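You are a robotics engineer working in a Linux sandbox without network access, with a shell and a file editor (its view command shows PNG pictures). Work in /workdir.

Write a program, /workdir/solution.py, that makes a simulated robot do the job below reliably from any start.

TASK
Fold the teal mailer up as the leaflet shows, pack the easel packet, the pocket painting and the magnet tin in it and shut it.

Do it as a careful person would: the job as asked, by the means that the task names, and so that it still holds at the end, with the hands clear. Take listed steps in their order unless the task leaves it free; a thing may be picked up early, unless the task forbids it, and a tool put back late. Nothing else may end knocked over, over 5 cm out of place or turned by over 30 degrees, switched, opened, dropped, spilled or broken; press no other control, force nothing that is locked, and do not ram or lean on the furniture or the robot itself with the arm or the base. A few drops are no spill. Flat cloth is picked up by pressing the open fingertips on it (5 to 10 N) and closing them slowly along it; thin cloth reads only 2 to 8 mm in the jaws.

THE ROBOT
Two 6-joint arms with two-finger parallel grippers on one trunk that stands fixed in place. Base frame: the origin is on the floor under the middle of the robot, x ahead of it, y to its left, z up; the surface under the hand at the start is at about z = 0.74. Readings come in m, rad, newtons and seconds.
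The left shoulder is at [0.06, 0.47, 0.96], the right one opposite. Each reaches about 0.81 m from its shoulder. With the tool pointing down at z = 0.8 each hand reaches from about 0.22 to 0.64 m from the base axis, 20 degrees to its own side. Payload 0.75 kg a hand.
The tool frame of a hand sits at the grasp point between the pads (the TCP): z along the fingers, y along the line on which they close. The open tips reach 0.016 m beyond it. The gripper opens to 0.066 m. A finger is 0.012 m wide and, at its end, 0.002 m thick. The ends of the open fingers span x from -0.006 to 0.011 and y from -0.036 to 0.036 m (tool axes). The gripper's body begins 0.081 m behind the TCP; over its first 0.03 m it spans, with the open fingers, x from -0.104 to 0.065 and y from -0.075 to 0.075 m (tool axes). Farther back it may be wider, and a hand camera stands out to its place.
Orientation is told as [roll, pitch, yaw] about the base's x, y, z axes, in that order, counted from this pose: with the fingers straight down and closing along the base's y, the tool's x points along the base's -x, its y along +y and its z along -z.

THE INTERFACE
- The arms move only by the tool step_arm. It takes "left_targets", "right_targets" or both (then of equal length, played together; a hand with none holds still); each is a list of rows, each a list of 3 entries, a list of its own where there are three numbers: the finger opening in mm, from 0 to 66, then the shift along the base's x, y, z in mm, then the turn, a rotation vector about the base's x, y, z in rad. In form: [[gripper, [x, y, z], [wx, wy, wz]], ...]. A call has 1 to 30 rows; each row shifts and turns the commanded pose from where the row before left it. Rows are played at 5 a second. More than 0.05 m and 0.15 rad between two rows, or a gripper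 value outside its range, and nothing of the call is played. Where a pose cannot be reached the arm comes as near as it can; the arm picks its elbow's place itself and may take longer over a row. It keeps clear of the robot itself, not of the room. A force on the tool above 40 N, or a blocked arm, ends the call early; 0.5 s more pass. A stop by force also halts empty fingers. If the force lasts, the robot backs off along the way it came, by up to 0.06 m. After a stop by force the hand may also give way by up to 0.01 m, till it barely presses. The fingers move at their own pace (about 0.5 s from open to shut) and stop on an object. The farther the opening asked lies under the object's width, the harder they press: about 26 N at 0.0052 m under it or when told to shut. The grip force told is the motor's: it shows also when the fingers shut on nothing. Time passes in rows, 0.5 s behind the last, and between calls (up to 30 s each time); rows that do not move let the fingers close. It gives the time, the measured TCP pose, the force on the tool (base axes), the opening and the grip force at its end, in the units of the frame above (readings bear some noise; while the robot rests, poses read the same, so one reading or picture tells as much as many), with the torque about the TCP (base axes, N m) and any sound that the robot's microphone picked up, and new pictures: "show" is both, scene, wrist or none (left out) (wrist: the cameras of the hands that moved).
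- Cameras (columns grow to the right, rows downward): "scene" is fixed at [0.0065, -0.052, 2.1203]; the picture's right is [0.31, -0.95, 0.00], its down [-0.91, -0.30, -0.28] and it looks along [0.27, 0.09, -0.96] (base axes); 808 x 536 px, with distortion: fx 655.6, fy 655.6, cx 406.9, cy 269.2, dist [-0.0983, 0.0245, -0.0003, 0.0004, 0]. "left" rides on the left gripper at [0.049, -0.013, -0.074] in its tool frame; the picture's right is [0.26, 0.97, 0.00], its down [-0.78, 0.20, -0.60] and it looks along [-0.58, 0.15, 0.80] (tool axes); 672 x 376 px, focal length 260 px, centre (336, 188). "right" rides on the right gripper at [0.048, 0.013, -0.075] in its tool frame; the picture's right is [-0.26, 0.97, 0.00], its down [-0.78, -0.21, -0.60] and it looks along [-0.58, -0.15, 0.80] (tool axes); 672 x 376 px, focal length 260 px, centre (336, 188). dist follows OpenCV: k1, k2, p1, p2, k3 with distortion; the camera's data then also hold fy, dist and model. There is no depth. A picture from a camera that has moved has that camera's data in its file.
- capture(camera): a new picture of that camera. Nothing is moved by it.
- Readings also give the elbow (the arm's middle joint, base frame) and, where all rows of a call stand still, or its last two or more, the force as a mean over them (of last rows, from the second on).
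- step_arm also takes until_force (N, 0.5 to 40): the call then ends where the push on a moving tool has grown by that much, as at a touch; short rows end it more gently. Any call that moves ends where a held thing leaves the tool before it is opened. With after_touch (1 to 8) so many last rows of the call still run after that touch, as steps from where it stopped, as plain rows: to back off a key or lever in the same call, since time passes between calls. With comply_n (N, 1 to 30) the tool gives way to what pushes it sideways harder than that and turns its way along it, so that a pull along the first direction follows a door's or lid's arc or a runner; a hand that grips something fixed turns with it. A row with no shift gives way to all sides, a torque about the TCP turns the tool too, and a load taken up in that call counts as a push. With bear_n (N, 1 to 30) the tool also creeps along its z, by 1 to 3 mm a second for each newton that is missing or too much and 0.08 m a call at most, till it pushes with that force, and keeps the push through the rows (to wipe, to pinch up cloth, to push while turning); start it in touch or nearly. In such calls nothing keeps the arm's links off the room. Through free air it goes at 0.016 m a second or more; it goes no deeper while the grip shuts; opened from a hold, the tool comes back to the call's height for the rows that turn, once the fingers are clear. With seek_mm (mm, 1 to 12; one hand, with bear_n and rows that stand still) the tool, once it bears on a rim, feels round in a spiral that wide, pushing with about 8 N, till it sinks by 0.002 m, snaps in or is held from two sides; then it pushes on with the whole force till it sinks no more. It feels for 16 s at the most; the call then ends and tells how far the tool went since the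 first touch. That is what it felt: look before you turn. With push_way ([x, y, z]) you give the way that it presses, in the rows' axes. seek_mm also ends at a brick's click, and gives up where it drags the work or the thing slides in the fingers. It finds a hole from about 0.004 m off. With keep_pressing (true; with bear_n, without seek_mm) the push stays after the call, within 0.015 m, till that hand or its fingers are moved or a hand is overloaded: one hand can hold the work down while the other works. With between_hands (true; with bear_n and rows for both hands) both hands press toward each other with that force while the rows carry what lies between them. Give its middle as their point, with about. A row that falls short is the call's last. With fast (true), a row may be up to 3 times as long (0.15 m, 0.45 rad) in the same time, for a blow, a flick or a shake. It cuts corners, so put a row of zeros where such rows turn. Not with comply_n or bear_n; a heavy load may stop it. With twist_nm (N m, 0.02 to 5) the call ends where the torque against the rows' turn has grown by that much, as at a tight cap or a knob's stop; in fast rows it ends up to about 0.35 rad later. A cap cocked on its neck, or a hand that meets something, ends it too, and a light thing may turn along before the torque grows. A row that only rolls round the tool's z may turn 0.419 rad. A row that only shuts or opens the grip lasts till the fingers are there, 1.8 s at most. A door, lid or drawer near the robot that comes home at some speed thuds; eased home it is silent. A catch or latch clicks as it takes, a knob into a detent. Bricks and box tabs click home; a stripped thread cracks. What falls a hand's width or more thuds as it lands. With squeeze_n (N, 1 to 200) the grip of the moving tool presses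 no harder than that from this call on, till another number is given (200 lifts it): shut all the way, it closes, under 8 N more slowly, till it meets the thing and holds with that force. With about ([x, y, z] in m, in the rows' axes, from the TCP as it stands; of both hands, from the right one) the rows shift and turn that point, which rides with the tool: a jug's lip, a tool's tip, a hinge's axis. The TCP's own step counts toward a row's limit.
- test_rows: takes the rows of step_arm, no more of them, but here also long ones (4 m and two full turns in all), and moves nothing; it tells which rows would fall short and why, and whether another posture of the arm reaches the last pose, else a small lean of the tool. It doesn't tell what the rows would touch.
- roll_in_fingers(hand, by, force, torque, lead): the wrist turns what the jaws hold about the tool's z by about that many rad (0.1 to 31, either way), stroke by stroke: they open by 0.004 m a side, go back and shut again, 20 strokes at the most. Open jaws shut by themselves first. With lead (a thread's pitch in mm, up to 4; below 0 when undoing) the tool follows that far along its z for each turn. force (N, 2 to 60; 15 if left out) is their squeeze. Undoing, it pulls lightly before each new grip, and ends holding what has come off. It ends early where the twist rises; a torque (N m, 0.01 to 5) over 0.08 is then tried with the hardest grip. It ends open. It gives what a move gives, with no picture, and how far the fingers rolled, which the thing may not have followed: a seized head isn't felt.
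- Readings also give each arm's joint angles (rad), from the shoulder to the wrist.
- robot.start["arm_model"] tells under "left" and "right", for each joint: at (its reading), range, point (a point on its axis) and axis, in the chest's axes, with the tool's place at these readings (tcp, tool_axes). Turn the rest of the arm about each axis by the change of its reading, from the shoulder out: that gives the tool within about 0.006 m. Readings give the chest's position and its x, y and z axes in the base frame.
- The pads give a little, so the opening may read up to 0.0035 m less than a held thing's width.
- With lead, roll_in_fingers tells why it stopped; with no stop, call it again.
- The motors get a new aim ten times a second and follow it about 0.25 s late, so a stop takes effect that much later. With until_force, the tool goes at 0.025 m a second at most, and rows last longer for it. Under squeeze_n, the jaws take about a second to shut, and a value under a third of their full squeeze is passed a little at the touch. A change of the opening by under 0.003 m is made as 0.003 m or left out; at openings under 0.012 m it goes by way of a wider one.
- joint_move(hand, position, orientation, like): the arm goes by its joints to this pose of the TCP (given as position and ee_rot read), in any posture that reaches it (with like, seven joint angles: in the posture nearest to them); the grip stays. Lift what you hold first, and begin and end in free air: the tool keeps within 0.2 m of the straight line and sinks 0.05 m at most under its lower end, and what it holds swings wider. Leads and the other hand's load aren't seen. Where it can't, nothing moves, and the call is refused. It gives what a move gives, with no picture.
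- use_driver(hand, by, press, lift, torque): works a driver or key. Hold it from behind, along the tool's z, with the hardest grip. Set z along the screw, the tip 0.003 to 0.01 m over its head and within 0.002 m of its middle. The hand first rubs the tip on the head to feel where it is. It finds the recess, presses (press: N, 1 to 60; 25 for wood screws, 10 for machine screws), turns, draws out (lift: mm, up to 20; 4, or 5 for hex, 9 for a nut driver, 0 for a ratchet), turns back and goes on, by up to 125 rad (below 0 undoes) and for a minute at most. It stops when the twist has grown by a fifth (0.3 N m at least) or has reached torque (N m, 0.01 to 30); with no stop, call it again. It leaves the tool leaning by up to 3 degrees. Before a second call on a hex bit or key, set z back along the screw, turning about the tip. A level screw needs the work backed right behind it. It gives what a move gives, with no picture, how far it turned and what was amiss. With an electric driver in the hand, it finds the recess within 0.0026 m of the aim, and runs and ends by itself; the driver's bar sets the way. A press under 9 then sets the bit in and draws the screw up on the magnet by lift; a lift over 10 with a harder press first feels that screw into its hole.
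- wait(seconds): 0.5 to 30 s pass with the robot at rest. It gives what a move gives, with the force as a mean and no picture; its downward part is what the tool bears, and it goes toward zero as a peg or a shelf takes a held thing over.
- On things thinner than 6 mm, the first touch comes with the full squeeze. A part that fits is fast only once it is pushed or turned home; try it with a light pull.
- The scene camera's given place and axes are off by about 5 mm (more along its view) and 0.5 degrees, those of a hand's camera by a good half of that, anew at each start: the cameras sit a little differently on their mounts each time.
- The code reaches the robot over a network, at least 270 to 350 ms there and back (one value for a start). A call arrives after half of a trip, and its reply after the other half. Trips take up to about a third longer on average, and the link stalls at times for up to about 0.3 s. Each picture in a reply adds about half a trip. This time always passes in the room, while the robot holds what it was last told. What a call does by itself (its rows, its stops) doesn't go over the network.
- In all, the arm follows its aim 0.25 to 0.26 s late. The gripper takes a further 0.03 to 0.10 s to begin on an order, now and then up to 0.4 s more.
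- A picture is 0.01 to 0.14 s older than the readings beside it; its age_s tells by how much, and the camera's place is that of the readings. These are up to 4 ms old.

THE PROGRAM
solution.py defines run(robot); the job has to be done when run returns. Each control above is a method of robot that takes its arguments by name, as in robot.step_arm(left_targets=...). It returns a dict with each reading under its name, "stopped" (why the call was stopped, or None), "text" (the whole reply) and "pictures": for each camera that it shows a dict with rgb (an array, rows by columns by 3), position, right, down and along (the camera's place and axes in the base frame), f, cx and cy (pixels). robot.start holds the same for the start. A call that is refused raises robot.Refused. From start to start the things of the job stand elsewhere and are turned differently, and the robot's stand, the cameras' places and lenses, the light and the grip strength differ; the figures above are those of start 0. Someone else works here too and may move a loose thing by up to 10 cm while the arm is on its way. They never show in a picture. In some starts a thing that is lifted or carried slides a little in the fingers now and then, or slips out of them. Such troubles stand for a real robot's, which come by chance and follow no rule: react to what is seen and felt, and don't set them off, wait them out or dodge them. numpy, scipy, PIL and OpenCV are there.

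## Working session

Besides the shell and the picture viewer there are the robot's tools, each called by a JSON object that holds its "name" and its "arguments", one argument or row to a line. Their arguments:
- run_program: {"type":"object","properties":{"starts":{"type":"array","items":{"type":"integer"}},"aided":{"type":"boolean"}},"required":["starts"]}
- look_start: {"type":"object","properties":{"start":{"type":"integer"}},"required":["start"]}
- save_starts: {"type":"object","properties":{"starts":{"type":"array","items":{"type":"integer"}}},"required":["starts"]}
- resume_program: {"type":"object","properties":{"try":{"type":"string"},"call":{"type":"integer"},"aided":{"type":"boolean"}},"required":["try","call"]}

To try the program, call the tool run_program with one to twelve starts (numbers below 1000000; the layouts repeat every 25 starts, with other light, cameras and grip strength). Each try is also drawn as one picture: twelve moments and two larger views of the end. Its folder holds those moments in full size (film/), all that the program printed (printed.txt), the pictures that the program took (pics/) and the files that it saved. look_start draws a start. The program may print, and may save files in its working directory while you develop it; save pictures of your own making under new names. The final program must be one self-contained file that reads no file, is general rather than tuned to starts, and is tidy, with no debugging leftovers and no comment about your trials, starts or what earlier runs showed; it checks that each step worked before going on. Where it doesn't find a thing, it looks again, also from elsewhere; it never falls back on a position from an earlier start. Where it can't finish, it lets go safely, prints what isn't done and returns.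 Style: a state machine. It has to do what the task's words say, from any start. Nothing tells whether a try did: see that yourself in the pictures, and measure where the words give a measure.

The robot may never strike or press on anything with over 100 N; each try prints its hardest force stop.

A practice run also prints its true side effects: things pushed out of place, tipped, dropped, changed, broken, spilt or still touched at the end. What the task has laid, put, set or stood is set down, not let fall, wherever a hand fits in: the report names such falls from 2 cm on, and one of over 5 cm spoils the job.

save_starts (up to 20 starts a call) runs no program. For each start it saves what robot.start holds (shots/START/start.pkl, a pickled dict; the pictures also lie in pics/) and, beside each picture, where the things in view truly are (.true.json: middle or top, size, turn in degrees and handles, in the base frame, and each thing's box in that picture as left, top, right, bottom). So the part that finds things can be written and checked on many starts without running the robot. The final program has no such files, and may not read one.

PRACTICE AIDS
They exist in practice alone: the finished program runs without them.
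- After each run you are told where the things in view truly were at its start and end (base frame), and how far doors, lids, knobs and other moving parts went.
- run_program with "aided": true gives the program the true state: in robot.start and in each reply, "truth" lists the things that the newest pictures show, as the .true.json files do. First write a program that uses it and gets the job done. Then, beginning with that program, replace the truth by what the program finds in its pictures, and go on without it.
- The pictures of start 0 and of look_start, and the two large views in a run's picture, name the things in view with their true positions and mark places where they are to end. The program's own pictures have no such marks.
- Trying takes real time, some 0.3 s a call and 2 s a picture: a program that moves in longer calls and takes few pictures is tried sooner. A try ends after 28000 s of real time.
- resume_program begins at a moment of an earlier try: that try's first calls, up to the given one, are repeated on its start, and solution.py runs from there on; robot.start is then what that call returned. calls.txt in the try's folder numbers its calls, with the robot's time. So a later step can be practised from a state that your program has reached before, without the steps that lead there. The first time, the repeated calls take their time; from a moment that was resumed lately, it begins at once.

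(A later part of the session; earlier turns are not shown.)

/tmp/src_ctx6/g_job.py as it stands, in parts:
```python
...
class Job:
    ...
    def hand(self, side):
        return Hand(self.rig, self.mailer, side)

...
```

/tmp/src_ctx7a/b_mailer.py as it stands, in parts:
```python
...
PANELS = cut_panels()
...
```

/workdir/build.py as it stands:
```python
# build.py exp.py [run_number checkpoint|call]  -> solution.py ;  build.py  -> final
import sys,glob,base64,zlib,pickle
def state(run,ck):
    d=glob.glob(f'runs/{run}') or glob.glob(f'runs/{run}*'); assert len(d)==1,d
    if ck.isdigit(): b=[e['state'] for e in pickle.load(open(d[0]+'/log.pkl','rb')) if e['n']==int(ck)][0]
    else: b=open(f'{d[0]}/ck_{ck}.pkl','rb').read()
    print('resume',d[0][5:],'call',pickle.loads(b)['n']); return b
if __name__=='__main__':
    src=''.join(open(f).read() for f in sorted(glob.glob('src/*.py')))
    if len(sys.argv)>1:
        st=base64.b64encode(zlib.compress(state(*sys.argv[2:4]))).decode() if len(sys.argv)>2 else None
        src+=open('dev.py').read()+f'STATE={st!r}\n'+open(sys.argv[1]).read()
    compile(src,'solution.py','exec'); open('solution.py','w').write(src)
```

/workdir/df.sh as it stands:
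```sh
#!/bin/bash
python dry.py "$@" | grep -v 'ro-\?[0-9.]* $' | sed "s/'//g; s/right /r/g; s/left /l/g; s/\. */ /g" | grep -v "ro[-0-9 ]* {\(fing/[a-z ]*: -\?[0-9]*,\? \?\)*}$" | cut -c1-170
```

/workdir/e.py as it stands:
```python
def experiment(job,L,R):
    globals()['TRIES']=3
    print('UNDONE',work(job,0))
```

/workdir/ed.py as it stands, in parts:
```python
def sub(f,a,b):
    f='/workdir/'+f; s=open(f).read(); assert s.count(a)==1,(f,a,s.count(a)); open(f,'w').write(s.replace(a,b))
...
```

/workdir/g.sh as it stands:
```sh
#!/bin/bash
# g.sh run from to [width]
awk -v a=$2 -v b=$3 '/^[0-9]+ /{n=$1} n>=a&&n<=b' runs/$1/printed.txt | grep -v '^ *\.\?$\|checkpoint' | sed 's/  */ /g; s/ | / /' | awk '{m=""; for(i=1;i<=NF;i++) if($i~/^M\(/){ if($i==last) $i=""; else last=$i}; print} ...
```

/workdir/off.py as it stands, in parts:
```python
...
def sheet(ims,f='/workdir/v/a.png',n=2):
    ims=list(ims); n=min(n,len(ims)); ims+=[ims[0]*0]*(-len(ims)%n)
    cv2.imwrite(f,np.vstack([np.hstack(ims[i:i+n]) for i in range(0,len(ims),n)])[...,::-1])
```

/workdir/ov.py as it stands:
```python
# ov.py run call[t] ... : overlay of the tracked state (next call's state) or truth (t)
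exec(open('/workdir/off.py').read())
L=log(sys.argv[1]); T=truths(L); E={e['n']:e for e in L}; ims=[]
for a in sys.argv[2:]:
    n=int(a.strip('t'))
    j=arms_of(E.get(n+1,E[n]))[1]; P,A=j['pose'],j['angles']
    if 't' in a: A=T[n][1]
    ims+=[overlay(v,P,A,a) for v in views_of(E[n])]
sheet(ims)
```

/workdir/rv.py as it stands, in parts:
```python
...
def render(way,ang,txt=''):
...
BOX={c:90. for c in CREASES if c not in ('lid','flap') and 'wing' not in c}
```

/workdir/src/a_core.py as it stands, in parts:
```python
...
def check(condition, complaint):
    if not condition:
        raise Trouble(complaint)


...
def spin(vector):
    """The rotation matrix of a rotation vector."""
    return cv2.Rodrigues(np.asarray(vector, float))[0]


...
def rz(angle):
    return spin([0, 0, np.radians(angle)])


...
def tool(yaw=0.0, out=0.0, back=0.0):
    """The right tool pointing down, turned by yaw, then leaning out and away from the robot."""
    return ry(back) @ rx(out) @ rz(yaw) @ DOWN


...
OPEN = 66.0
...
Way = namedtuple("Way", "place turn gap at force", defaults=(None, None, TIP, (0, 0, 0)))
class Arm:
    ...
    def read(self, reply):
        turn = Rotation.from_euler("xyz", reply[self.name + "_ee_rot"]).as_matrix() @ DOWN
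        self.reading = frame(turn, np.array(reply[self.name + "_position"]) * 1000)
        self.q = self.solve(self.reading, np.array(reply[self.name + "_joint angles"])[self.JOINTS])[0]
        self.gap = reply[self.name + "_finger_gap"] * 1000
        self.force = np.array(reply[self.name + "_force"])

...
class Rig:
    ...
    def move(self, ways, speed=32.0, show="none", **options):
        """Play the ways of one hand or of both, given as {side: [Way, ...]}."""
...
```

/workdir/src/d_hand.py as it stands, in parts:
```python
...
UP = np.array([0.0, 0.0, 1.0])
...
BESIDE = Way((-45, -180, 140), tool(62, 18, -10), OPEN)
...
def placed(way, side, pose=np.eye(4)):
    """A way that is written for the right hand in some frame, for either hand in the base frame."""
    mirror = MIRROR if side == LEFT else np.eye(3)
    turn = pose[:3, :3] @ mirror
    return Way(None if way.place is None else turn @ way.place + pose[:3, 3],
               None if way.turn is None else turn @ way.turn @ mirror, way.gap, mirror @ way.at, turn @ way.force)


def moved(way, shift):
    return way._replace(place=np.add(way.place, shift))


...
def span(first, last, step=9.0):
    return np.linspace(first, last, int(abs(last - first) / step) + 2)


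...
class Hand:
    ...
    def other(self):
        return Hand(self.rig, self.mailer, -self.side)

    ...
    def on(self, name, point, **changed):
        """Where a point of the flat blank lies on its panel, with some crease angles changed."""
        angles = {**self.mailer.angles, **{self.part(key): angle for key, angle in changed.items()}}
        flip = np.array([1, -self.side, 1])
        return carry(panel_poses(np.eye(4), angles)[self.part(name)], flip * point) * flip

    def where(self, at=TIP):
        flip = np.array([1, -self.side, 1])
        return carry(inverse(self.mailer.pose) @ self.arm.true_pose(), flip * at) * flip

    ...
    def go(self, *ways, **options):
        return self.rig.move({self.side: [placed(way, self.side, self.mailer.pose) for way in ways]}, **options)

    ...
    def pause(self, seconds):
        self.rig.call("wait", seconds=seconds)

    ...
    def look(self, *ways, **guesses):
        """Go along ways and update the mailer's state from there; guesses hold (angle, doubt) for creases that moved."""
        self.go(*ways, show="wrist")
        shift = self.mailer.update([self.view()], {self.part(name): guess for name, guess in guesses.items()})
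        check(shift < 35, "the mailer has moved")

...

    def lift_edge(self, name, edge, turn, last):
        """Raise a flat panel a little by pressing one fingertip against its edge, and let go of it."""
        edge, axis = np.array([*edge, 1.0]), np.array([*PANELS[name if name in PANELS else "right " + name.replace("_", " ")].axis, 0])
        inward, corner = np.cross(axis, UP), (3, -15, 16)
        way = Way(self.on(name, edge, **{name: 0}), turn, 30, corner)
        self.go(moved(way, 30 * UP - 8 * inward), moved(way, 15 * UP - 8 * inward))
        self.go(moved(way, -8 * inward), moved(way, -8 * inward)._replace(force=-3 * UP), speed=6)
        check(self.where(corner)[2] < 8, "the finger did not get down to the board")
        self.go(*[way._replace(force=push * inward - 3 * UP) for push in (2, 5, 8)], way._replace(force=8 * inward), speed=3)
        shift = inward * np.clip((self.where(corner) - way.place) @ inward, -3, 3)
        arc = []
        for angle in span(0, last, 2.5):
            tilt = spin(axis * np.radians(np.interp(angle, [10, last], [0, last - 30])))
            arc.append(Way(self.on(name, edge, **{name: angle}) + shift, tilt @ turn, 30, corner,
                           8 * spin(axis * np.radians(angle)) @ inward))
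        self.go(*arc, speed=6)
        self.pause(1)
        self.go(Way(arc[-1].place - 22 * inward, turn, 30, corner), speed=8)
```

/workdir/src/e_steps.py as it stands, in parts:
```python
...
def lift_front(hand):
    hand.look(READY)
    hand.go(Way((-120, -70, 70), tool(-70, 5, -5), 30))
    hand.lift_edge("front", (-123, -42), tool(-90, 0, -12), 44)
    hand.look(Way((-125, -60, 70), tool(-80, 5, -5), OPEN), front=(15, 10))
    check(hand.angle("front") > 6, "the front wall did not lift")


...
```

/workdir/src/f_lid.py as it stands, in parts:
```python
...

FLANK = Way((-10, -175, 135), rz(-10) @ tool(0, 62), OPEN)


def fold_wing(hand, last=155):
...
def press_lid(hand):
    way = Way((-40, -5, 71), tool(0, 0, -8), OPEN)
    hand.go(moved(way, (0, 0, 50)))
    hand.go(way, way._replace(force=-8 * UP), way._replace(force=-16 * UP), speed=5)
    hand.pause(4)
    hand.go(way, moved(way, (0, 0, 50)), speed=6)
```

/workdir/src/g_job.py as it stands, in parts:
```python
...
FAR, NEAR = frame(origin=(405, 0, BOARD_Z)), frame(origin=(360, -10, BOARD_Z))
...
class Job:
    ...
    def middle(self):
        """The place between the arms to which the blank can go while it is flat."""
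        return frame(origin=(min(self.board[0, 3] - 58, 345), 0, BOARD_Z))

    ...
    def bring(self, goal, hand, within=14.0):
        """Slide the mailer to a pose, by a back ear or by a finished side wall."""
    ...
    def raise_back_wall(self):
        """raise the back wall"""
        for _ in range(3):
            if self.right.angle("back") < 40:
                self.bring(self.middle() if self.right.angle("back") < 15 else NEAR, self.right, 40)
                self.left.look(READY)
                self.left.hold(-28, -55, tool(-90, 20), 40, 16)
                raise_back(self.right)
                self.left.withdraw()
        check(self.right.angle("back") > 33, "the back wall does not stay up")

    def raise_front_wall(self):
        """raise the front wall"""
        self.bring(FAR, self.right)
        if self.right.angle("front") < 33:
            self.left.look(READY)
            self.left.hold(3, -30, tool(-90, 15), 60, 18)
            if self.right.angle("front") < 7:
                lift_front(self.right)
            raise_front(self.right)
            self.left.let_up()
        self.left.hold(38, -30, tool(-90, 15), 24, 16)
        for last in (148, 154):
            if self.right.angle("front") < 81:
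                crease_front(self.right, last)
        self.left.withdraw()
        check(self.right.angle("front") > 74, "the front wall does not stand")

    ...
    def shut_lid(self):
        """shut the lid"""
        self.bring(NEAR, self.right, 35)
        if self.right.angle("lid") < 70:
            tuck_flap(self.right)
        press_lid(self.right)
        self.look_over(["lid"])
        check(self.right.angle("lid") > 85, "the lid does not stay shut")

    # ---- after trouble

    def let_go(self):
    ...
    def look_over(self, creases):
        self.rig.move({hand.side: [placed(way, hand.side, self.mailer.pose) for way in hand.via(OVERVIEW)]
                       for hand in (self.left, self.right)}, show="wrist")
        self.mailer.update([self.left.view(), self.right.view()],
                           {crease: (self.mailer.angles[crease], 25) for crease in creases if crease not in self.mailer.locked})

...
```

```bash
cd /workdir; grep -h "^Trouble" runs/050*/printed.txt runs/051*/printed.txt | sort | uniq -c | sort -rn | cut -c1-150; cat dry.py | head -80; cat cl.py | head -40
```

```text
     18 Trouble in the step 'raise the front wall': the front wall did not lift.
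      6 Trouble in the step 'raise the back wall': the back wall does not stay up.
      5 Trouble in the step 'roll the right side wall in': a pose is out of the right arm's reach.
      3 Trouble in the step 'shut the lid': the lid does not stay shut.
      3 Trouble in the step 'pack the magnet tin, the pocket painting and the easel packet': the fingers did not get down beside the easel packet.
      2 Trouble in the step 'roll the right side wall in': the mailer does not look as expected.
      2 Trouble in the step 'pack the magnet tin, the pocket painting and the easel packet': not all things are to be seen.
      2 Trouble in the step 'fold the lid's wings and tuck flap': a wing does not stay in.
      1 Trouble in the step 'roll the right side wall in': the tabs of a side wall did not click.
      1 Trouble in the step 'roll the right side wall in': a move ended early: stopped in row 7 (right hand): the force on the tool passed its limit a
      1 Trouble in the step 'raise the front wall': the front wall did not rise.
      1 Trouble in the step 'pack the magnet tin, the pocket painting and the easel packet': the mailer does not look as expected.
      1 Trouble in the step 'make room for the folding': the easel packet has moved.
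      1 Trouble in the step 'fold the front ears': the mailer has moved.
# kinematic dry run of solution.py (built with a STATE): reach + clearances per move
import sys,os
exec(open('/workdir/solution.py').read())
def boxpts(x,y,z,st=7):
    g=[np.linspace(a,b,max(2,int(abs(b-a)/st)+1)) for a,b in (x,y,z)]
    P=np.stack(np.meshgrid(*g,indexing='ij'),-1); m=np.zeros(P.shape[:3],bool); m[[0,-1]]=1; m[:,[0,-1]]=1; m[:,:,[0,-1]]=1
    return P[m]
def parts(side,gap):
    f=[]
    for z in np.arange(-10,-71,-5.):
        x0=np.interp(z,[-70,-55,-50,16],[-20,-20,-27,-1.4]); x1=np.interp(z,[-70,-55,-45,-33,16],[20,20,28,18,7.5])
        o=np.interp(z,[-70,-50,-29,16],[25,25,19.5,2]); i=np.interp(z,[-50,16],[6.5,0])
        f+=[(x,s*(gap/2+y),z) for x in np.linspace(x0,x1,5) for y in (i,(i+o)/2,o) for s in (1,-1)]
    return dict(fing=np.array(f),**BODY_[side])
BODY_={s:dict(rail=boxpts((-28,28),(-75,75),(-98,-72)),d405=boxpts((-115,-60),(-24,24),(-138,-92)),cam=boxpts((40,65),(-s*13-18,-s*13+18),(-95,-70)),wrist=boxpts((-30,30),(-30,30),(-220,-98),12)) for s in (1,-1)}
def panel_dist(P,pose,outline):
    L=carry(inverse(pose),P); a=outline; b=np.roll(a,-1,0); d=b-a
    t=np.clip(((L[:,None,:2]-a)*d).sum(2)/(d*d).sum(1),0,1); e=np.linalg.norm(L[:,None,:2]-a-t[...,None]*d,axis=2).min(1)
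    x,y=L[:,:1],L[:,1:2]; ins=(((a[:,1]>y)!=(b[:,1]>y))&(x<d[:,0]*(y-a[:,1])/(d[:,1]+1e-9)+a[:,0])).sum(1)%2==1
    return np.hypot(np.where(ins,0,e),np.maximum(abs(L[:,2]-1.45)-1.45,0)).min()
def dry_move(self,ways,speed=32.,show='none',**o):
    job=DEV['job'].mailer; C={s:self.arms[s].course(ways[s],speed) for s in ways}; n=max(map(len,C.values())); near={}; Q={s:[] for s in C}
    def note(k,d,lim):
        if d<lim: near[k]=min(near.get(k,99),round(float(d)))
    seq=DEV.pop('seq',None) or [job.angles]
    for i in range(n):
        if DEV.get('fast') and i<n-1:
            for s in C: Q[s].append(C[s][min(i,len(C[s])-1)][0])
            continue
        MP=DEV['blank'] if job.pose is None else job.pose; PP=panel_poses(MP,seq[min(len(seq)-1,int((i+.5)/n*len(seq)))])
        for s in C: self.arms[s].row(*C[s][min(i,len(C[s])-1)]); self.arms[s].q=self.arms[s].aimed; self.arms[s].gap=self.arms[s].gap_aimed or 5.5; self.clicks=2; Q[s].append(self.arms[s].q)
        G={s:{k:carry(a.true_pose(),v) for k,v in parts(s,a.gap_aimed).items()} for s,a in self.arms.items()}
        from scipy.spatial import cKDTree
        note('hands',cKDTree(np.vstack(list(G[1].values()))).query(np.vstack(list(G[-1].values())))[0].min(),35)
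        for s in (G if len(seq)>2 else C):
            for k,P in G[s].items():
                if s not in C: k='IDLE'+k
                note(k+'/board',P[:,2].min()-BOARD_Z,8 if k=='fing' else 20); note(k+'/plate',np.maximum(P[:,0]-178,P[:,2]-836).min(),15)
                for name,p in PANELS.items():
                    if not DEV.get('fast'): note(k+'/'+name,panel_dist(P,PP[name],p.outline),3 if k=='fing' else 10)
    DEV['n']+=1
    note('WRIST%',100*min(q[4] for s in C for q in Q[s]),33); note('ELBOW%',100*min(q[2] for s in C for q in Q[s]),55)
    step_name(); fn=DEV['step']
    if DEV.get('fast'): near.pop('fing/board',0)
    DEV['rows']=DEV.get('rows',0)+n+4
    print(DEV['n'],fn,*[f"{NAME[s][0]}{carry(inverse(MP)@self.arms[s].true_pose(),TIP).round()} ro{Q[s][-1][5]:.1f}" for s in C],near or '')
    return self.reply
_on=Hand.on
def dry_on(self,name,point,**o):
    DEV.setdefault('seq',[]).append({**self.mailer.angles,**{self.part(k):v for k,v in o.items()}}); return _on(self,name,point,**o)
Hand.on=dry_on; Hand.view=lambda s: None
def dry_call(self,c,**a):
    for arm in self.arms.values(): arm.q=arm.aimed
    return self.reply
Rig.move=dry_move; Rig.call=dry_call; DEV['dry']=True
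def in_hand(h,t,held): return held
def lies_inside(*a): return True
def checkpoint(n): pass
_aside=set_aside
def set_aside(hand,thing,pose,goal,others):
    print('ASIDE',thing.name[:5],I3(pose[:2,3]),round(yaw_of(pose)),'->',I3(goal[:2,3]),round(yaw_of(goal)),'.'); _aside(hand,thing,pose,goal,others); DEV['things'][thing.name]=goal
LY=pickle.load(open('/workdir/LY.pkl','rb'))
def search_blank(v): return DEV['blank']
def fit_blank(v,g): return 1,1
def calibrate(s,p): return p,1
Hand.view=lambda s: namedtuple('V','arm')(s.arm)
os.chdir('/tmp'); DEV['fast']=len(sys.argv)>2
for s in map(int,sys.argv[1:] or [22]):
    class R: start=pickle.load(open(f'/workdir/shots/{s}/start.pkl','rb'))
    P=lambda t,z,d=0: frame(rz(t['yaw']+d),[*(np.array(t['centre'][:2])*1000),BOARD_Z+z])
    DEV.update(n=0,rows=0,blank=P(LY[s]['teal mailer'],0,90),things={t.name:P(LY[s][t.name],16) for t in THINGS}); print('#### layout',s,I3(DEV['blank'][:2,3]),'.')
    run(R); print('rows',DEV['rows'])
# static clearances
exec(open('/workdir/rv.py').read())
_d=open('/workdir/dry.py').read(); exec(_d[_d.index('def boxpts'):_d.index('def dry_move')])
from scipy.spatial import cKDTree
def body(way,side):
    w=placed(way,side); T=frame(w.turn,w.place-w.turn@w.at); return {k:carry(T,v) for k,v in parts(side,way.gap).items()}
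def hands(a,b):
    return min((round(cKDTree(P).query(Q)[0].min()),k,l) for k,P in a.items() for l,Q in b.items())
def near(B,ang,lim=12):
    PP=panel_poses(np.eye(4),{**dict.fromkeys(CREASES,0.),**ang})
    return {k+'/'+n:round(d) for k,P in B.items() for n,p in PANELS.items() for d in [panel_dist(P,PP[n],p.outline)] if d<lim}
def onp(name,pt,ang): return carry(panel_poses(np.eye(4),{**dict.fromkeys(CREASES,0.),**ang})[name],pt)
```

```bash
cd /workdir && cp -r src /tmp/src_ctx8a && python - <<'E'
exec(open('/workdir/ed.py').read())
s=open('src/d_hand.py').read()
i=s.index('    def lift_edge(')
s=s[:i]+'''    def lift_edge(self, name, edge, turn, last, push=9.0):
        """Raise a flat panel a little by pressing one fingertip against its edge, while the other hand leans against that."""
        def braced(ways, shares, speed):
            bracing = [Way(None, force=hold - 0.7 * share * push * inward) for share in shares]
            self.rig.move({side: [placed(way, self.side, self.mailer.pose) for way in course]
                           for side, course in ((self.side, ways), (-self.side, bracing))}, speed)

        edge, axis = np.array([*edge, 1.0]), np.array([*PANELS[name if name in PANELS else "right " + name.replace("_", " ")].axis, 0])
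        inward, corner, hold = np.cross(axis, UP), (3, -15, 16), self.other.arm.load
        way = Way(self.on(name, edge, **{name: 0}), turn, 30, corner)
        self.go(moved(way, 30 * UP - 8 * inward), moved(way, 15 * UP - 8 * inward))
        self.go(moved(way, -8 * inward), moved(way, -8 * inward)._replace(force=-3 * UP), speed=6)
        check(self.where(corner)[2] < 8, "the finger did not get down to the board")
        shares = (0.2, 0.6, 1.0)
        braced([way._replace(force=share * push * inward - 3 * UP) for share in shares] + [way._replace(force=push * inward)], shares, 3)
        shift = inward * np.clip((self.where(corner) - way.place) @ inward, -3, 3)
        arc = []
        for angle in span(0, last, 2.5):
            tilt = spin(axis * np.radians(np.interp(angle, [10, last], [0, last - 30])))
            arc.append(Way(self.on(name, edge, **{name: angle}) + shift, tilt @ turn, 30, corner,
                           push * spin(axis * np.radians(angle)) @ inward))
        self.go(*arc, speed=6)
        self.pause(1.5)
        braced([Way(arc[-1].place - 22 * inward, turn, 30, corner)], (0.6, 0.3, 0.0), 8)
'''
open('src/d_hand.py','w').write(s)
sub('src/e_steps.py','hand.lift_edge("front", (-123, -42), tool(-90, 0, -12), 44)','hand.lift_edge("front", (-123, -26), tool(-90, 0, -12), 46, 14)')
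sub('src/g_job.py','self.left.hold(3, -30, tool(-90, 15), 60, 18)','self.left.hold(6, -27, tool(-90, 17), OPEN, 24)')
sub('src/g_job.py','self.left.hold(-28, -55, tool(-90, 20), 40, 16)','self.left.hold(-31, -55, tool(-90, 20), 0, 16)')
E
cat ed.py; python build.py e.py && python dry.py 22 | grep -n "raise_back\|pinch_ear\|lift_front\|raise_front\|hold \|^--" | sed "s/'//g; s/right /r/g; s/left /l/g; s/\. */ /g" | awk '/raise_back_wall/,/fold_front_ears/' | cut -c1-260
```

```text
def sub(f,a,b):
    f='/workdir/'+f; s=open(f).read(); assert s.count(a)==1,(f,a,s.count(a)); open(f,'w').write(s.replace(a,b))
def between(f,a,b,new):
    f='/workdir/'+f; s=open(f).read(); i=s.index(a); j=s.index(b,i+1) if b else len(s); open(f,'w').write(s[:i]+new+s[j:])
81:-- raise_back_wall
83:77 hold l[-31 55 23 ] ro2 2 
84:78 hold l[-31 55 3 ] ro2 1 
85:79 pinch_ear r[ 73 -85 90 ] ro0 9 
86:80 pinch_ear r[ 78 -85 30 ] ro0 8 
87:81 pinch_ear r[ 78 -85 30 ] ro0 8 
88:82 raise_back r[ 39 -85 35 ] ro2 2 {fing/rback ear: 1}
89:83 raise_back r[ 62 -85 38 ] ro1 3 {fing/rback ear: 1}
90:84 raise_back r[ 62 -85 38 ] ro1 3 
91:85 raise_back r[  60 -130 110 ] ro0 5 
97:91 hold l[-31 55 23 ] ro2 2 
98:92 hold l[-31 55 3 ] ro2 1 
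99:93 pinch_ear r[ 64 -85 97 ] ro0 8 
100:94 pinch_ear r[ 58 -85 38 ] ro0 7 
101:95 pinch_ear r[ 58 -85 38 ] ro0 7 {fing/rback ear: 1}
102:96 raise_back r[ 23 -85 21 ] ro2 2 {fing/rback ear: 1, IDLErail/lid: 4, IDLErail/lwing: 5}
103:97 raise_back r[ 47 -85 37 ] ro0 9 {IDLErail/lid: 4, IDLErail/lwing: 5, fing/rback ear: 1, d405/flap: 6}
104:98 raise_back r[ 47 -85 37 ] ro0 9 
105:99 raise_back r[  60 -130 110 ] ro0 5 
110:-- raise_front_wall
112:105 pinch_ear r[ 32 -85 95 ] ro1 1 
113:106 pinch_ear r[ 47 -85 37 ] ro0 9 
114:107 pinch_ear r[ 47 -85 37 ] ro0 9 {fing/rback ear: 1}
121:114 hold l[ 6 27 23 ] ro2 2 
122:115 hold l[ 6 27 3 ] ro2 2 {rail/lback ear: 5}
123:116 lift_front r[ -65 -155 135 ] ro-0 3 
124:117 lift_front r[-120 -70 70 ] ro2 3 
125:118 lift_front r[-116 -26 19 ] ro2 9 {hands: 35}
126:119 lift_front r[-116 -26 4 ] ro2 9 {hands: 31, rail/plate: 14}
127:120 lift_front r[-108 -26 4 ] ro2 9 l[ 6 27 3 ] ro2 2 {hands: 27, rail/lback ear: 5}
128:121 lift_front r[-87 -26 50 ] ro2 6 {hands: 6, IDLEfing/lback ear: 9, IDLErail/lback ear: 5}
129:122 lift_front r[-110 -26 54 ] ro2 9 l[ 6 27 3 ] ro2 2 {hands: 19, rail/lback ear: 5}
130:123 lift_front r[-125 -60 70 ] ro2 5 
131:124 raise_front r[-110 -42 8 ] ro2 9 {hands: 33}
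132:125 raise_front r[-31 -42 58 ] ro2 1 {hands: 21, IDLEfing/lback ear: 9, IDLErail/lback ear: 5, IDLErail/front: 8, IDLEfing/front: 0, IDLErail/lfront ear: 10}
133:126 raise_front r[-95 -70 110 ] ro1 4 
136:129 hold l[38 30 23 ] ro2 2 
137:130 hold l[38 30 3 ] ro2 2 {rail/lback ear: 7}
146:-- fold_front_ears
```

```bash
cd /workdir && ./g.sh 051_start20 436 466; python ov.py 051_start20 452
```

```text
436 l(-45,182,139) e(0,2,-1) F(3,-4,-1) g65.9 M(372,-5)y5 
 see (371,-3)y5 RW=94[87] 
437 - r(-44,-181,138) e(1,-1,-2) F(4,3,-1) g65.9 
-- shut_lid
438 tuck_flap r(-38,-91,221) e(2,-1,-4) F(-2,-5,-1) g65.9 
 see (370,-3)y5 Lid=-1 T=56 
439 r(52,-10,207) e(0,1,-3) F(0,1,2) g54.0  T=62
440 r(-15,-9,105) e(1,2,0) F(1,1,4) g52.9 M(371,-6)y5 T=120 Lid=44 LW=88 B=91 
441 r(-18,-9,99) e(0,2,4) F(0,0,7) g52.9  T=118 Lid=50 RW=88
442 r(-16,-6,94) e(-1,5,7) F(-6,-7,7) g52.5 M(373,-5)y6 T=115 Lid=58 
443 r(-23,-6,86) e(2,6,5) F(-2,-3,4) g65.9 M(374,-5)y6 Lid=72 T=104 
444 r(-27,-9,76) e(-1,4,-2) F(-3,-3,7) g65.9 M(373,-7)y6 Lid=91 T=88 
445 
446 r(-25,-9,147) e(1,-1,-3) F(0,0,-3) g65.9 M(372,-10)y6 
447 r(-70,-118,157) e(0,2,-3) F(2,4,-2) g65.9 
 see (370,-7)y5 Lid=85[91] T=92 LW=84[89] 
448 press_lid r(-41,-5,119) e(-1,0,-2) F(-4,-6,-1) g65.9 
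449 r(-40,-5,68) e(0,0,-3) F(-1,-2,19) g65.5 
450 
451 r(-40,-4,119) e(0,1,-2) F(0,0,-3) g65.9 
452 look_over l(-61,177,200) e(-1,2,0) F(-1,1,-2) g65.9 r(-61,-173,200) e(-1,2,0) F(3,3,0) g65.9 
 see (370,-6)y5 Lid=83 LW=85[89] 
Trouble in the step 'shut the lid': the lid does not stay shut.
453 back_off l(-61,175,201) e(-1,1,1) F(-2,0,-1) g65.9 
454 l(-61,175,201) e(0,1,1) F(-2,2,-1) g65.9 
455 l(-65,177,199) e(-3,2,-1) F(4,-4,0) g65.9 
456 r(-63,-176,200) e(-3,1,0) F(2,3,0) g65.9 
457 r(-63,-176,200) e(-3,1,0) F(2,3,-1) g65.9 
458 r(-63,-176,200) e(0,0,0) F(4,2,1) g65.9 
459 look_over l(-63,177,195) e(-3,2,-5) F(-1,0,1) g65.9 r(-60,-174,197) e(0,1,-3) F(-3,-2,0) g65.9 
 see (371,-6)y6 Lid=84 T=91 LW=85[89] 
-- shut_lid
460 press_lid r(-40,-6,121) e(0,-1,0) F(-4,-6,-1) g65.9 
461 r(-40,-5,68) e(0,0,-3) F(1,-1,20) g65.1 
462 
463 r(-38,-2,120) e(2,3,-1) F(0,0,-4) g65.9 
464 look_over l(-61,180,193) e(-1,5,-7) F(0,0,1) g65.9 r(-61,-172,200) e(-1,3,0) F(3,4,0) g65.9 
 see (370,-6)y5 Lid=83 LW=85[89] 
Trouble in the step 'shut the lid': the lid does not stay shut.
465 back_off l(-62,179,193) e(-1,5,-7) F(1,0,0) g65.9 
466 l(-62,179,193) e(-1,5,-7) F(0,1,0) g65.9 
```

View /workdir/v/a.png

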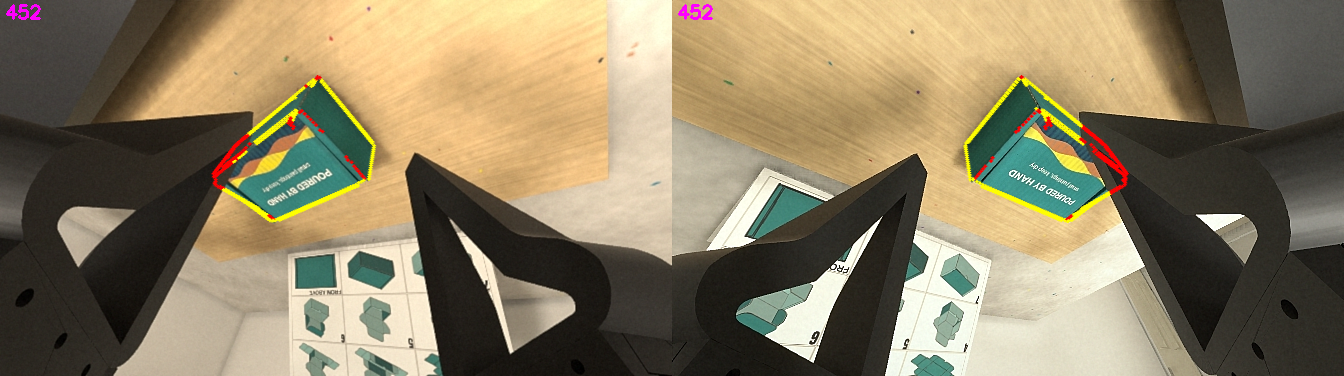

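```bash
cd /workdir && grep -n "^class \|^def " src/c_vision.py && sed -n '/^class View/,/^def search_blank/p' src/c_vision.py && sed -n '/^CREASES/,$p' src/c_vision.py; cat off.py
```

```text
5:class View:
27:def sample(image, pixels):
32:def is_teal(rgb):
37:def is_wood(rgb):
42:def is_bare(rgb):
47:def blank_edges(step=3.0):
58:def search_blank(view):
75:def fit_blank(view, guess):
113:def fit_fingers(views):
139:def calibrate(sightings, pose):
167:def map_panels():
175:def trace_rims(step=4.0):
190:def hangs_on(name, other):
203:class Sight:
292:def teal_ends(image, pixels, across, reach):
304:def stacked(pose, angles):
308:def track(sights, pose, angles, doubt):
340:def search_mailer(sights, pose, angles):
class View:
    """A picture of a hand's camera, with the arm's state when it was taken."""

    def __init__(self, picture, arm):
        self.arm, self.q, self.gap = arm, arm.q, arm.gap
        self.rgb, self.f = picture["rgb"], picture["f"]
        self.centre = np.array([picture["cx"], picture["cy"]]) - 0.5
        axes = spin(spin_of(np.array([picture[key] for key in ("right", "down", "along")]).T))
        self.mount = inverse(arm.reading) @ frame(axes, np.array(picture["position"]) * 1000)

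    def pose(self, errors=None):
        errors = self.arm.errors if errors is None else errors
        return self.arm.true_pose(self.q, errors) @ self.mount @ nudge(errors[12:])

    def pixels(self, points):
        """The pixels of points that are given in the camera's frame."""
        return points[..., :2] / np.maximum(points[..., 2:], 1.0) * self.f + self.centre

    def smooth(self):
        return cv2.GaussianBlur(self.rgb.astype(np.float32), (0, 0), 0.7)


def sample(image, pixels):
    pixels = np.clip(pixels, -9, 9999).astype(np.float32)
    return cv2.remap(image, pixels[..., 0], pixels[..., 1], cv2.INTER_LINEAR)


def is_teal(rgb):
    red, green, blue = rgb[..., 0], rgb[..., 1], rgb[..., 2]
    return np.minimum(green, blue * 1.25) - red > 0.09 * (red + green + blue + 15)


def is_wood(rgb):
    red, green, blue = rgb[..., 0], rgb[..., 1], rgb[..., 2]
    return (red - blue > 0.07 * (red + green + blue + 15)) & (red > 55)


def is_bare(rgb):
    """Wood, cut card or anything else that is light and plainly not the mailer's face."""
    return is_wood(rgb) | ((rgb[..., 0] > 120) & (rgb[..., 0] > 0.85 * rgb[..., 1]))


def blank_edges(step=3.0):
    """Points along the flat blank's outline and its outward normals there."""
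    points, normals = [], []
    for a, b in zip(BLANK, np.roll(BLANK, -1, 0)):
        length, along = np.linalg.norm(b - a), unit(b - a)
        for distance in np.arange(2.5, length - 2.5, step) if length > 8 else ():
            points.append(a + along * distance)
            normals.append((along[1], -along[0], 0))
    return np.array(points), np.array(normals)


def search_blank(view):
CREASES = list(PANELS)[1:]
LID = list(PANELS).index("lid")
CORNERS = [np.array(column) for column in zip(*[(index, (*corner, CARD / 2, 1)) for index, panel in enumerate(PANELS.values())
                                                for corner in panel.outline])]
MOVED_BY = np.array([[hangs_on(name, crease) for crease in CREASES] for name in PANELS])


class Sight:
    """Compares a view with the mailer's model."""

    def __init__(self, view):
        self.view, self.camera, self.image = view, view.pose(), view.smooth()
        self.votes = is_teal(self.image).astype(np.float32) - is_bare(self.image)
        self.plain = abs(cv2.blur(self.votes, (5, 5))) > 0.9

    def pixels(self, points):
        return self.view.pixels(carry(inverse(self.camera), points))

    def first_card(self, poses, points):
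        """How far beyond each point the ray to it first meets a panel."""
        eye = self.camera[:3, 3]
        starts = np.einsum("pj,pjk->pk", eye - poses[:, :3, 3], poses[:, :3, :3])[:, None]
        rays = unit(points - eye) @ poses[:, :3, :3]
        reach = (CARD * (starts[..., 2] > 0) - starts[..., 2]) / (rays[..., 2] + 1e-9)
        met = (starts + rays * reach[..., None])[..., :2] * 2 + 650.5
        column, row = np.moveaxis(np.clip(met, 0, 1299).astype(int), -1, 0)
        inside = (PANEL_MAP[row, column] == np.arange(len(poses))[:, None]) & (reach > 0)
        return np.where(inside, reach, np.inf).min(0) - np.linalg.norm(points - eye, axis=1)

    def edges(self, poses, reach):
        """The rim points where teal should end: panel, point, direction across and offset found (or nan)."""
        index, points, normals, cut = (np.concatenate([column, column]) for column in RIMS)
        turns, face = poses[index, :3, :3], np.repeat([1, -1], len(index) // 2)[:, None]
        points = np.einsum("nij,nj->ni", turns, points + (face > 0) * [0, 0, CARD]) + poses[index, :3, 3]
        normals, faces = np.einsum("nij,nj->ni", turns, normals), turns[:, :, 2] * face
        sight, runs, pixels = unit(self.camera[:3, 3] - points), np.cross(faces, normals), self.pixels(points)
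        strip = cut & ((sight * normals).sum(1) > 0.45)
        keep = np.flatnonzero((strip | ((sight * faces).sum(1) > 0)) & (abs(pixels - self.view.centre) < self.view.centre - 4).all(1))
        outward = 4 * unit(np.cross(runs, sight))[keep]
        keep = keep[(self.first_card(poses, points[keep]) > -2) & np.isfinite(self.first_card(poses, points[keep] - outward))
                    & (strip[keep] | np.isinf(self.first_card(poses, points[keep] + outward)))]
        if not len(keep):
            return index[keep], points[keep], pixels[keep], np.zeros(0)
        along = unit(self.pixels(points + 0.1 * runs) - pixels)[keep]
        across = np.c_[-along[:, 1], along[:, 0]]
        return index[keep], points[keep], across, teal_ends(self.image, pixels[keep], across, reach)

    def cover(self, poses, shrink=1):
        """How well the panels cover what is teal and leave the wood free; the lid's outside may have any colour."""
        votes = self.votes[::shrink, ::shrink]
        shape = np.zeros(votes.shape, np.uint8)
        corners = self.pixels(np.einsum("nij,nj->ni", poses[CORNERS[0], :3], CORNERS[1])) / shrink
        outlines = np.split(np.clip(corners, -9999, 9999).round().astype(np.int32), np.flatnonzero(np.diff(CORNERS[0])) + 1)
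        for outline in outlines:
            cv2.fillPoly(shape, [outline], 1)
        if (self.camera[:3, 3] - poses[LID, :3, 3]) @ poses[LID, :3, 2] < 0:
            cv2.fillPoly(shape, [outlines[LID]], 2)
        return (votes[shape == 1].sum() + (votes[shape == 2] > 0).sum()) * shrink ** 2

    def tally(self, poses):
        """How many stretches of the panels' edges are found, and how many are plainly missing."""
        _, points, _, offsets = self.edges(poses, 3)
        cells, found = self.pixels(points).astype(int), np.isfinite(offsets)
        missing = ~found & self.plain[cells[:, 1], cells[:, 0]]
        return [len(np.unique(cells[which] // 5 @ [1, 1000])) for which in (found, missing)]

    def score(self, poses):
        found, missing = self.tally(poses)
        return self.cover(poses) / 30 + found - missing

    def misfit(self, poses):
        """The share of the mailer's contour that is plainly not within 7 mm of where it should be."""
        index, points, normals, _ = RIMS
        points = np.einsum("nij,nj->ni", poses[index, :3, :3], points) + poses[index, :3, 3]
        runs = np.einsum("nij,nj->ni", poses[index, :3, :3], np.cross([0, 0, 1], normals))
        aside = 7 * unit(np.cross(runs, self.camera[:3, 3] - points))
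        pairs = np.array([points + aside, points - aside])
        card = np.array([np.isfinite(self.first_card(poses, half)) for half in pairs])
        seen = sample(self.votes * self.plain, self.pixels(pairs))
        agrees = (seen * np.where(card, 1, -1))[:, card[0] != card[1]]
        wrong, right = (agrees.min(0) < -0.9).sum(), (agrees.min(0) > 0.9).sum()
        return (wrong + 1) / (wrong + right + 1)

    def equations(self, poses, reach):
        """The edges' offsets, and how they change with the mailer's x, y, yaw and crease angles."""
        index, points, across, offsets = self.edges(poses, reach)
        found = np.isfinite(offsets)
        index, points, across = index[found], points[found], across[found]
        moves = [np.tile(axis, (len(points), 1)) for axis in poses[0, :3, :2].T]
        moves.append(np.radians(np.cross([0, 0, 1], points - poses[0, :3, 3])))
        for k, (pose, crease) in enumerate(zip(poses[1:], CREASES)):
            axis, pivot = pose[:3, :2] @ PANELS[crease].axis, carry(pose, [*PANELS[crease].pivot, CARD / 2])
            moves.append(np.radians(np.cross(axis, points - pivot)) * MOVED_BY[index, k, None])
        return ((self.pixels(points + 0.1 * np.array(moves)) - self.pixels(points)) * across).sum(2).T * 10, offsets[found]


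def teal_ends(image, pixels, across, reach):
    """How far from each pixel teal turns into wood or cut card, or nan."""
    offsets = np.arange(-reach - 3, reach + 3.1, 0.5)
    rgb = sample(image, pixels[:, None] + across[:, None] * offsets[:, None])
    slope = np.gradient(rgb[..., 0] - 0.35 * rgb[..., 1], axis=1)
    teal, bare = is_teal(rgb), is_bare(rgb)
    score = slope[:, 6:-6] * (teal[:, :-12] | teal[:, 2:-10]) * (bare[:, 8:-4] | bare[:, 11:-1])
    near = score.argmax(1)[:, None] + np.arange(3, 10)
    weight = np.maximum(np.take_along_axis(slope, near, 1), 1e-3) ** 2
    return np.where(score.max(1) > 2, (offsets[near] * weight).sum(1) / weight.sum(1), np.nan)


def stacked(pose, angles):
    return np.array(list(panel_poses(pose, angles).values()))


def track(sights, pose, angles, doubt):
    """Fit the mailer's pose and crease angles; doubt holds how far off "pose" (mm) and each crease may be."""
    spread = np.array([doubt["pose"], doubt["pose"], doubt["pose"] / 3] + [doubt[crease] for crease in CREASES])

    def state(change):
        return (pose @ nudge([*change[:2], 0, 0, 0, change[2]]),
                {crease: angles[crease] + step for crease, step in zip(CREASES, change[3:])})

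    def merit(change):
        return sum(sight.score(stacked(*state(change))) for sight in sights) - 2 * ((change / spread) ** 2).sum()

    def refined(change):
        for reach in (8, 5, 3):
            poses = stacked(*state(change))
            jac, offsets = map(np.concatenate, zip(*[sight.equations(poses, reach) for sight in sights]))
            step = np.zeros(len(change))
            for _ in range(5):
                weighted = jac.T * 0.2 / (1 + ((offsets - jac @ step) / (reach / 3)) ** 2)
                step = np.linalg.solve(weighted @ jac + np.diag(spread ** -2.0), weighted @ offsets - change / spread ** 2)
            change = change + step
        return change

    best, strides = np.zeros(len(spread)), np.repeat([1.5, 0.5, 2.5], [2, 1, len(CREASES)])
    for scale in (2.5, 1.0):
        for k in np.flatnonzero(spread > 2 * strides):
            count = int(scale * spread[k] / strides[k])
            best = max(best + np.outer(np.arange(-count, count + 1) * strides[k], np.eye(len(best))[k]), key=merit)
        finer = refined(best)
        best = finer if merit(finer) > merit(best) - 20 else best
    return state(best)


def search_mailer(sights, pose, angles):
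    """Where the mailer stands if it has been moved, by trying all places and turns round its last pose."""
    shape = stacked(np.eye(4), angles)
    for reach, stride, shrink in ((126, 18, 6), (18, 6, 3), (6, 3, 2)):
        shifts = np.arange(-reach, reach + 1, stride)
        trials = [pose @ frame(rz(yaw), (x, y, 0)) for yaw in shifts[abs(shifts) < 99] / 2 for x in shifts for y in shifts]
        pose = max(trials, key=lambda trial: sum(sight.cover(trial @ shape, shrink) for sight in sights))
    return pose
import pickle,time,glob,sys
exec(''.join(open(f).read() for f in sorted(glob.glob('/workdir/src/*.py'))))
np.set_printoptions(suppress=True,linewidth=200,precision=2)
def start(s): return pickle.load(open(f'/workdir/shots/{s%25}/start.pkl','rb'))
def log(n): 
    f=glob.glob(f'/workdir/runs/{n}/log.pkl') or glob.glob(f'/workdir/runs/{n}*/log.pkl'); assert len(f)==1,f
    L=pickle.load(open(f[0],'rb'))
    for e in L:
        for p in e['reply']['pictures'].values():
            if p['rgb'].ndim<3: p['rgb']=cv2.imdecode(p['rgb'],1)
    return L
TN={'front wall':'front','back wall':'back','tuck flap':'flap'}
def tname(n):
    n=n[12:]; return TN.get(n,n.replace(' wall top',' top').replace(' wall','').replace('lid wing','wing'))
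def arms_of(e):
    st=pickle.loads(e['state']); A={}
    for k,d in st['arms'].items(): A[k]=Arm.__new__(Arm); A[k].__dict__.update(d)
    return A,st['job']
def views_of(e):
    A,_=arms_of(e); return [View(e['reply']['pictures'][a.name],a) for a in A.values() if a.name in e['reply'].get('pictures',{})]
def truths(L,ang=None):
    """per call (pose, angles) from truth, carried forward"""
    ang=dict(ang or {c:arms_of(L[0])[1]['angles'][c] for c in CREASES}); pose=None; out={}
    for e in L:
        for t in e['reply'].get('truth',[]):
            if t['name']=='teal mailer': pose=frame(rz(t['yaw']+90),[*(np.array(t['centre'][:2])*1000),BOARD_Z])
            if 'now' in t: ang[tname(t['name'])]=t['now']
        out[e['n']]=(pose,dict(ang))
    return out
def overlay(view,pose,angles,txt=''):
    s=Sight(view); im=view.rgb.copy(); i,p,a,o=s.edges(stacked(pose,angles),3)
    for px,f in zip(s.pixels(p),np.isfinite(o)): cv2.circle(im,tuple((px*16).astype(int)),20,(255,255,0) if f else (255,0,0),-1,cv2.LINE_AA,4)
    cv2.putText(im,txt,(5,18),0,.6,(255,0,255),2); return im
def sheet(ims,f='/workdir/v/a.png',n=2):
    ims=list(ims); n=min(n,len(ims)); ims+=[ims[0]*0]*(-len(ims)%n)
    cv2.imwrite(f,np.vstack([np.hstack(ims[i:i+n]) for i in range(0,len(ims),n)])[...,::-1])
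```

```bash
cd /workdir && python - <<'E'
exec(open('/workdir/ed.py').read())
sub('src/e_steps.py','(-123, -26), tool(-90, 0, -12), 46, 14)','(-123, -34), tool(-90, 0, -12), 46, 14)')
sub('src/g_job.py','self.left.hold(6, -27, tool(-90, 17), OPEN, 24)','self.left.hold(6, -29, tool(-90, 15), OPEN, 24)')
sub('src/g_job.py','''                self.bring(self.middle() if self.right.angle("back") < 15 else NEAR, self.right, 40)
''','''                flat = self.right.angle("back") < 15
                self.bring(self.middle() if flat else NEAR, self.right, 40)
''')
sub('src/g_job.py','self.left.hold(-31, -55,','self.left.hold(-31 if flat else -41, -55,')
E
cat rv.py | head -50
```

```text
# synthetic views: rv(list of (way, angles, label))
exec(open('/workdir/off.py').read())
_S=start(0); _A=Arm(RIGHT,_S); _V=View(_S['pictures']['right'],_A)
def render(way,ang,txt=''):
    T=frame(way.turn,np.array(way.place)-way.turn@np.array(way.at)); C=inverse(T@_V.mount)
    im=np.full((376,672,3),(220,190,140),np.uint8)
    def poly(P,col,line=None):
        Q=carry(C,P)
        if (Q[:,2]<5).all(): return
        px=np.clip(_V.pixels(Q),-5000,5000).astype(np.int32); cv2.fillPoly(im,[px],col)
        if line: cv2.polylines(im,[px],True,line,1)
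    poly([(245,-150,0),(245,150,0),(375,150,165),(375,-150,165)],(250,250,250))
    PP=panel_poses(np.eye(4),{**dict.fromkeys(CREASES,0.),**ang})
    O={k:carry(PP[k],np.insert(p.outline,2,1.5,axis=1)) for k,p in PANELS.items()}
    for k in sorted(O,key=lambda k:-np.linalg.norm(carry(C,O[k]).mean(0))-1e3*(k=='floor')): poly(O[k],(30,130,130),(0,0,0))
    for f in (1,-1):
        cv2.fillConvexPoly(im,cv2.convexHull(_V.pixels(carry(inverse(_V.mount),(FINGER+[0,(way.gap if way.gap is not None else 66)/2,0])*[1,f,1])).astype(np.int32)),(60,60,60))
    cv2.putText(im,txt,(5,28),0,1,(255,0,255),2); return cv2.resize(im,None,fx=.5,fy=.5,interpolation=cv2.INTER_AREA)
BOX={c:90. for c in CREASES if c not in ('lid','flap') and 'wing' not in c}
```

```bash
cd /workdir && cat > t12.py <<'E'
exec(open('rv.py').read())
ims=[]
for w in (Way((-45,-190,60),rz(15)@tool(0,62),OPEN),Way((-35,-175,85),rz(-10)@tool(85,62),OPEN),Way((-45,-175,100),rz(-10)@tool(60,62),OPEN)):
    for lid in (91,82,65):
        ims.append(render(w,{**BOX,'lid':lid,'flap':92,'left wing':90,'right wing':90},str(lid)))
sheet(ims,n=3)
E
python t12.py
```

```text
(no output)
```

View /workdir/v/a.png

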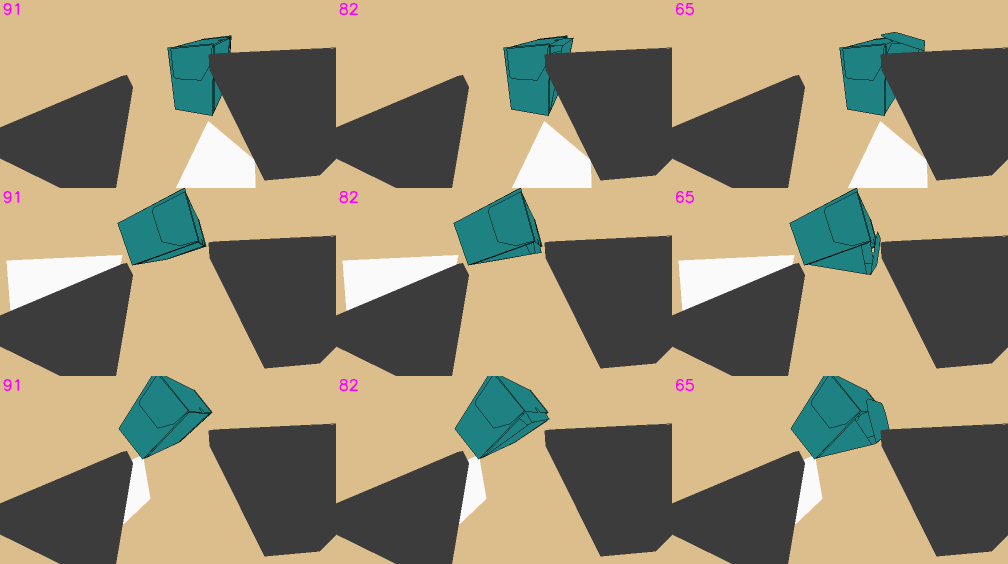

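```bash
cd /workdir && python - <<'E'
exec(open('/workdir/ed.py').read())
sub('src/f_lid.py','''rz(-10) @ tool(0, 62), OPEN)
''','''rz(-10) @ tool(0, 62), OPEN)
LEVEL = Way((-38, -170, 80), rz(-10) @ tool(85, 62), OPEN)
''')
sub('src/f_lid.py','''    hand.go(way, moved(way, (0, 0, 50)), speed=6)
''','''    hand.go(way, moved(way, (0, 0, 50)), speed=6)
    hand.look(BESIDE, FLANK, LEVEL, lid=(90, 15))
    hand.go(FLANK, BESIDE)
''')
sub('src/g_job.py','''        self.look_over(["lid"])
        check(self.right.angle("lid") > 85, "the lid does not stay shut")
''','''        check(self.right.angle("lid") > 85, "the lid does not stay shut")
        self.look_over(["flap"])
        check(self.right.angle("flap") > 76, "the tuck flap is not inside")
''')
E
python build.py e.py && python dry.py 22 | sed "s/'//g; s/right /r/g; s/left /l/g; s/\. */ /g" | awk '/shut_lid/,/Trouble/' | head -16 | cut -c1-200
```

```text
-- shut_lid
360 tuck_flap r[-40 -90 225 ] ro1 9 
361 tuck_flap r[ 48 -11 207 ] ro2 5 
362 tuck_flap r[-18 -11 95 ] ro2 8 {fing/flap: 3}
363 tuck_flap r[-15 -11 87 ] ro2 5 
364 tuck_flap r[-25 -13 81 ] ro2 4 {fing/flap: 1}
365 tuck_flap r[-26 -13 77 ] ro2 3 
366 tuck_flap r[-26 -13 150 ] ro2 3 {rail/lid: 0, rail/flap: 0, d405/flap: 8, cam/flap: 0, wrist/flap: 0, fing/flap: 0}
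367 tuck_flap r[ -70 -120 160 ] ro1 2 {fing/flap: 0}
368 press_lid r[-40 -5 121 ] ro1 1 
369 press_lid r[-40 -5 71 ] ro1 2 
370 press_lid r[-40 -5 121 ] ro1 1 
371 press_lid r[ -38 -170 80 ] ro-2 7 
372 press_lid r[ -45 -180 140 ] ro-0 5 
373 look_over l[-60 175 200 ] ro-0 2 r[ -60 -175 200 ] ro-0 3 
UNDONE []
```

```bash
cd /workdir && sed -i 's/rz(-10) @ tool(85, 62)/rz(-10) @ tool(80, 62)/' src/f_lid.py && python build.py e.py && ./df.sh 1 7 22 | grep -v "^[0-9]" | head; nproc
```

```text
#### layout 1 (382,135)  
-- survey
-- clear_space
ASIDE easel (504,-222) 175 -> (530,-220) 175  
-- fold_back_ears
-- raise_back_wall
-- raise_front_wall
-- fold_front_ears
-- raise_right_wall
-- lock_right_wall
2
```

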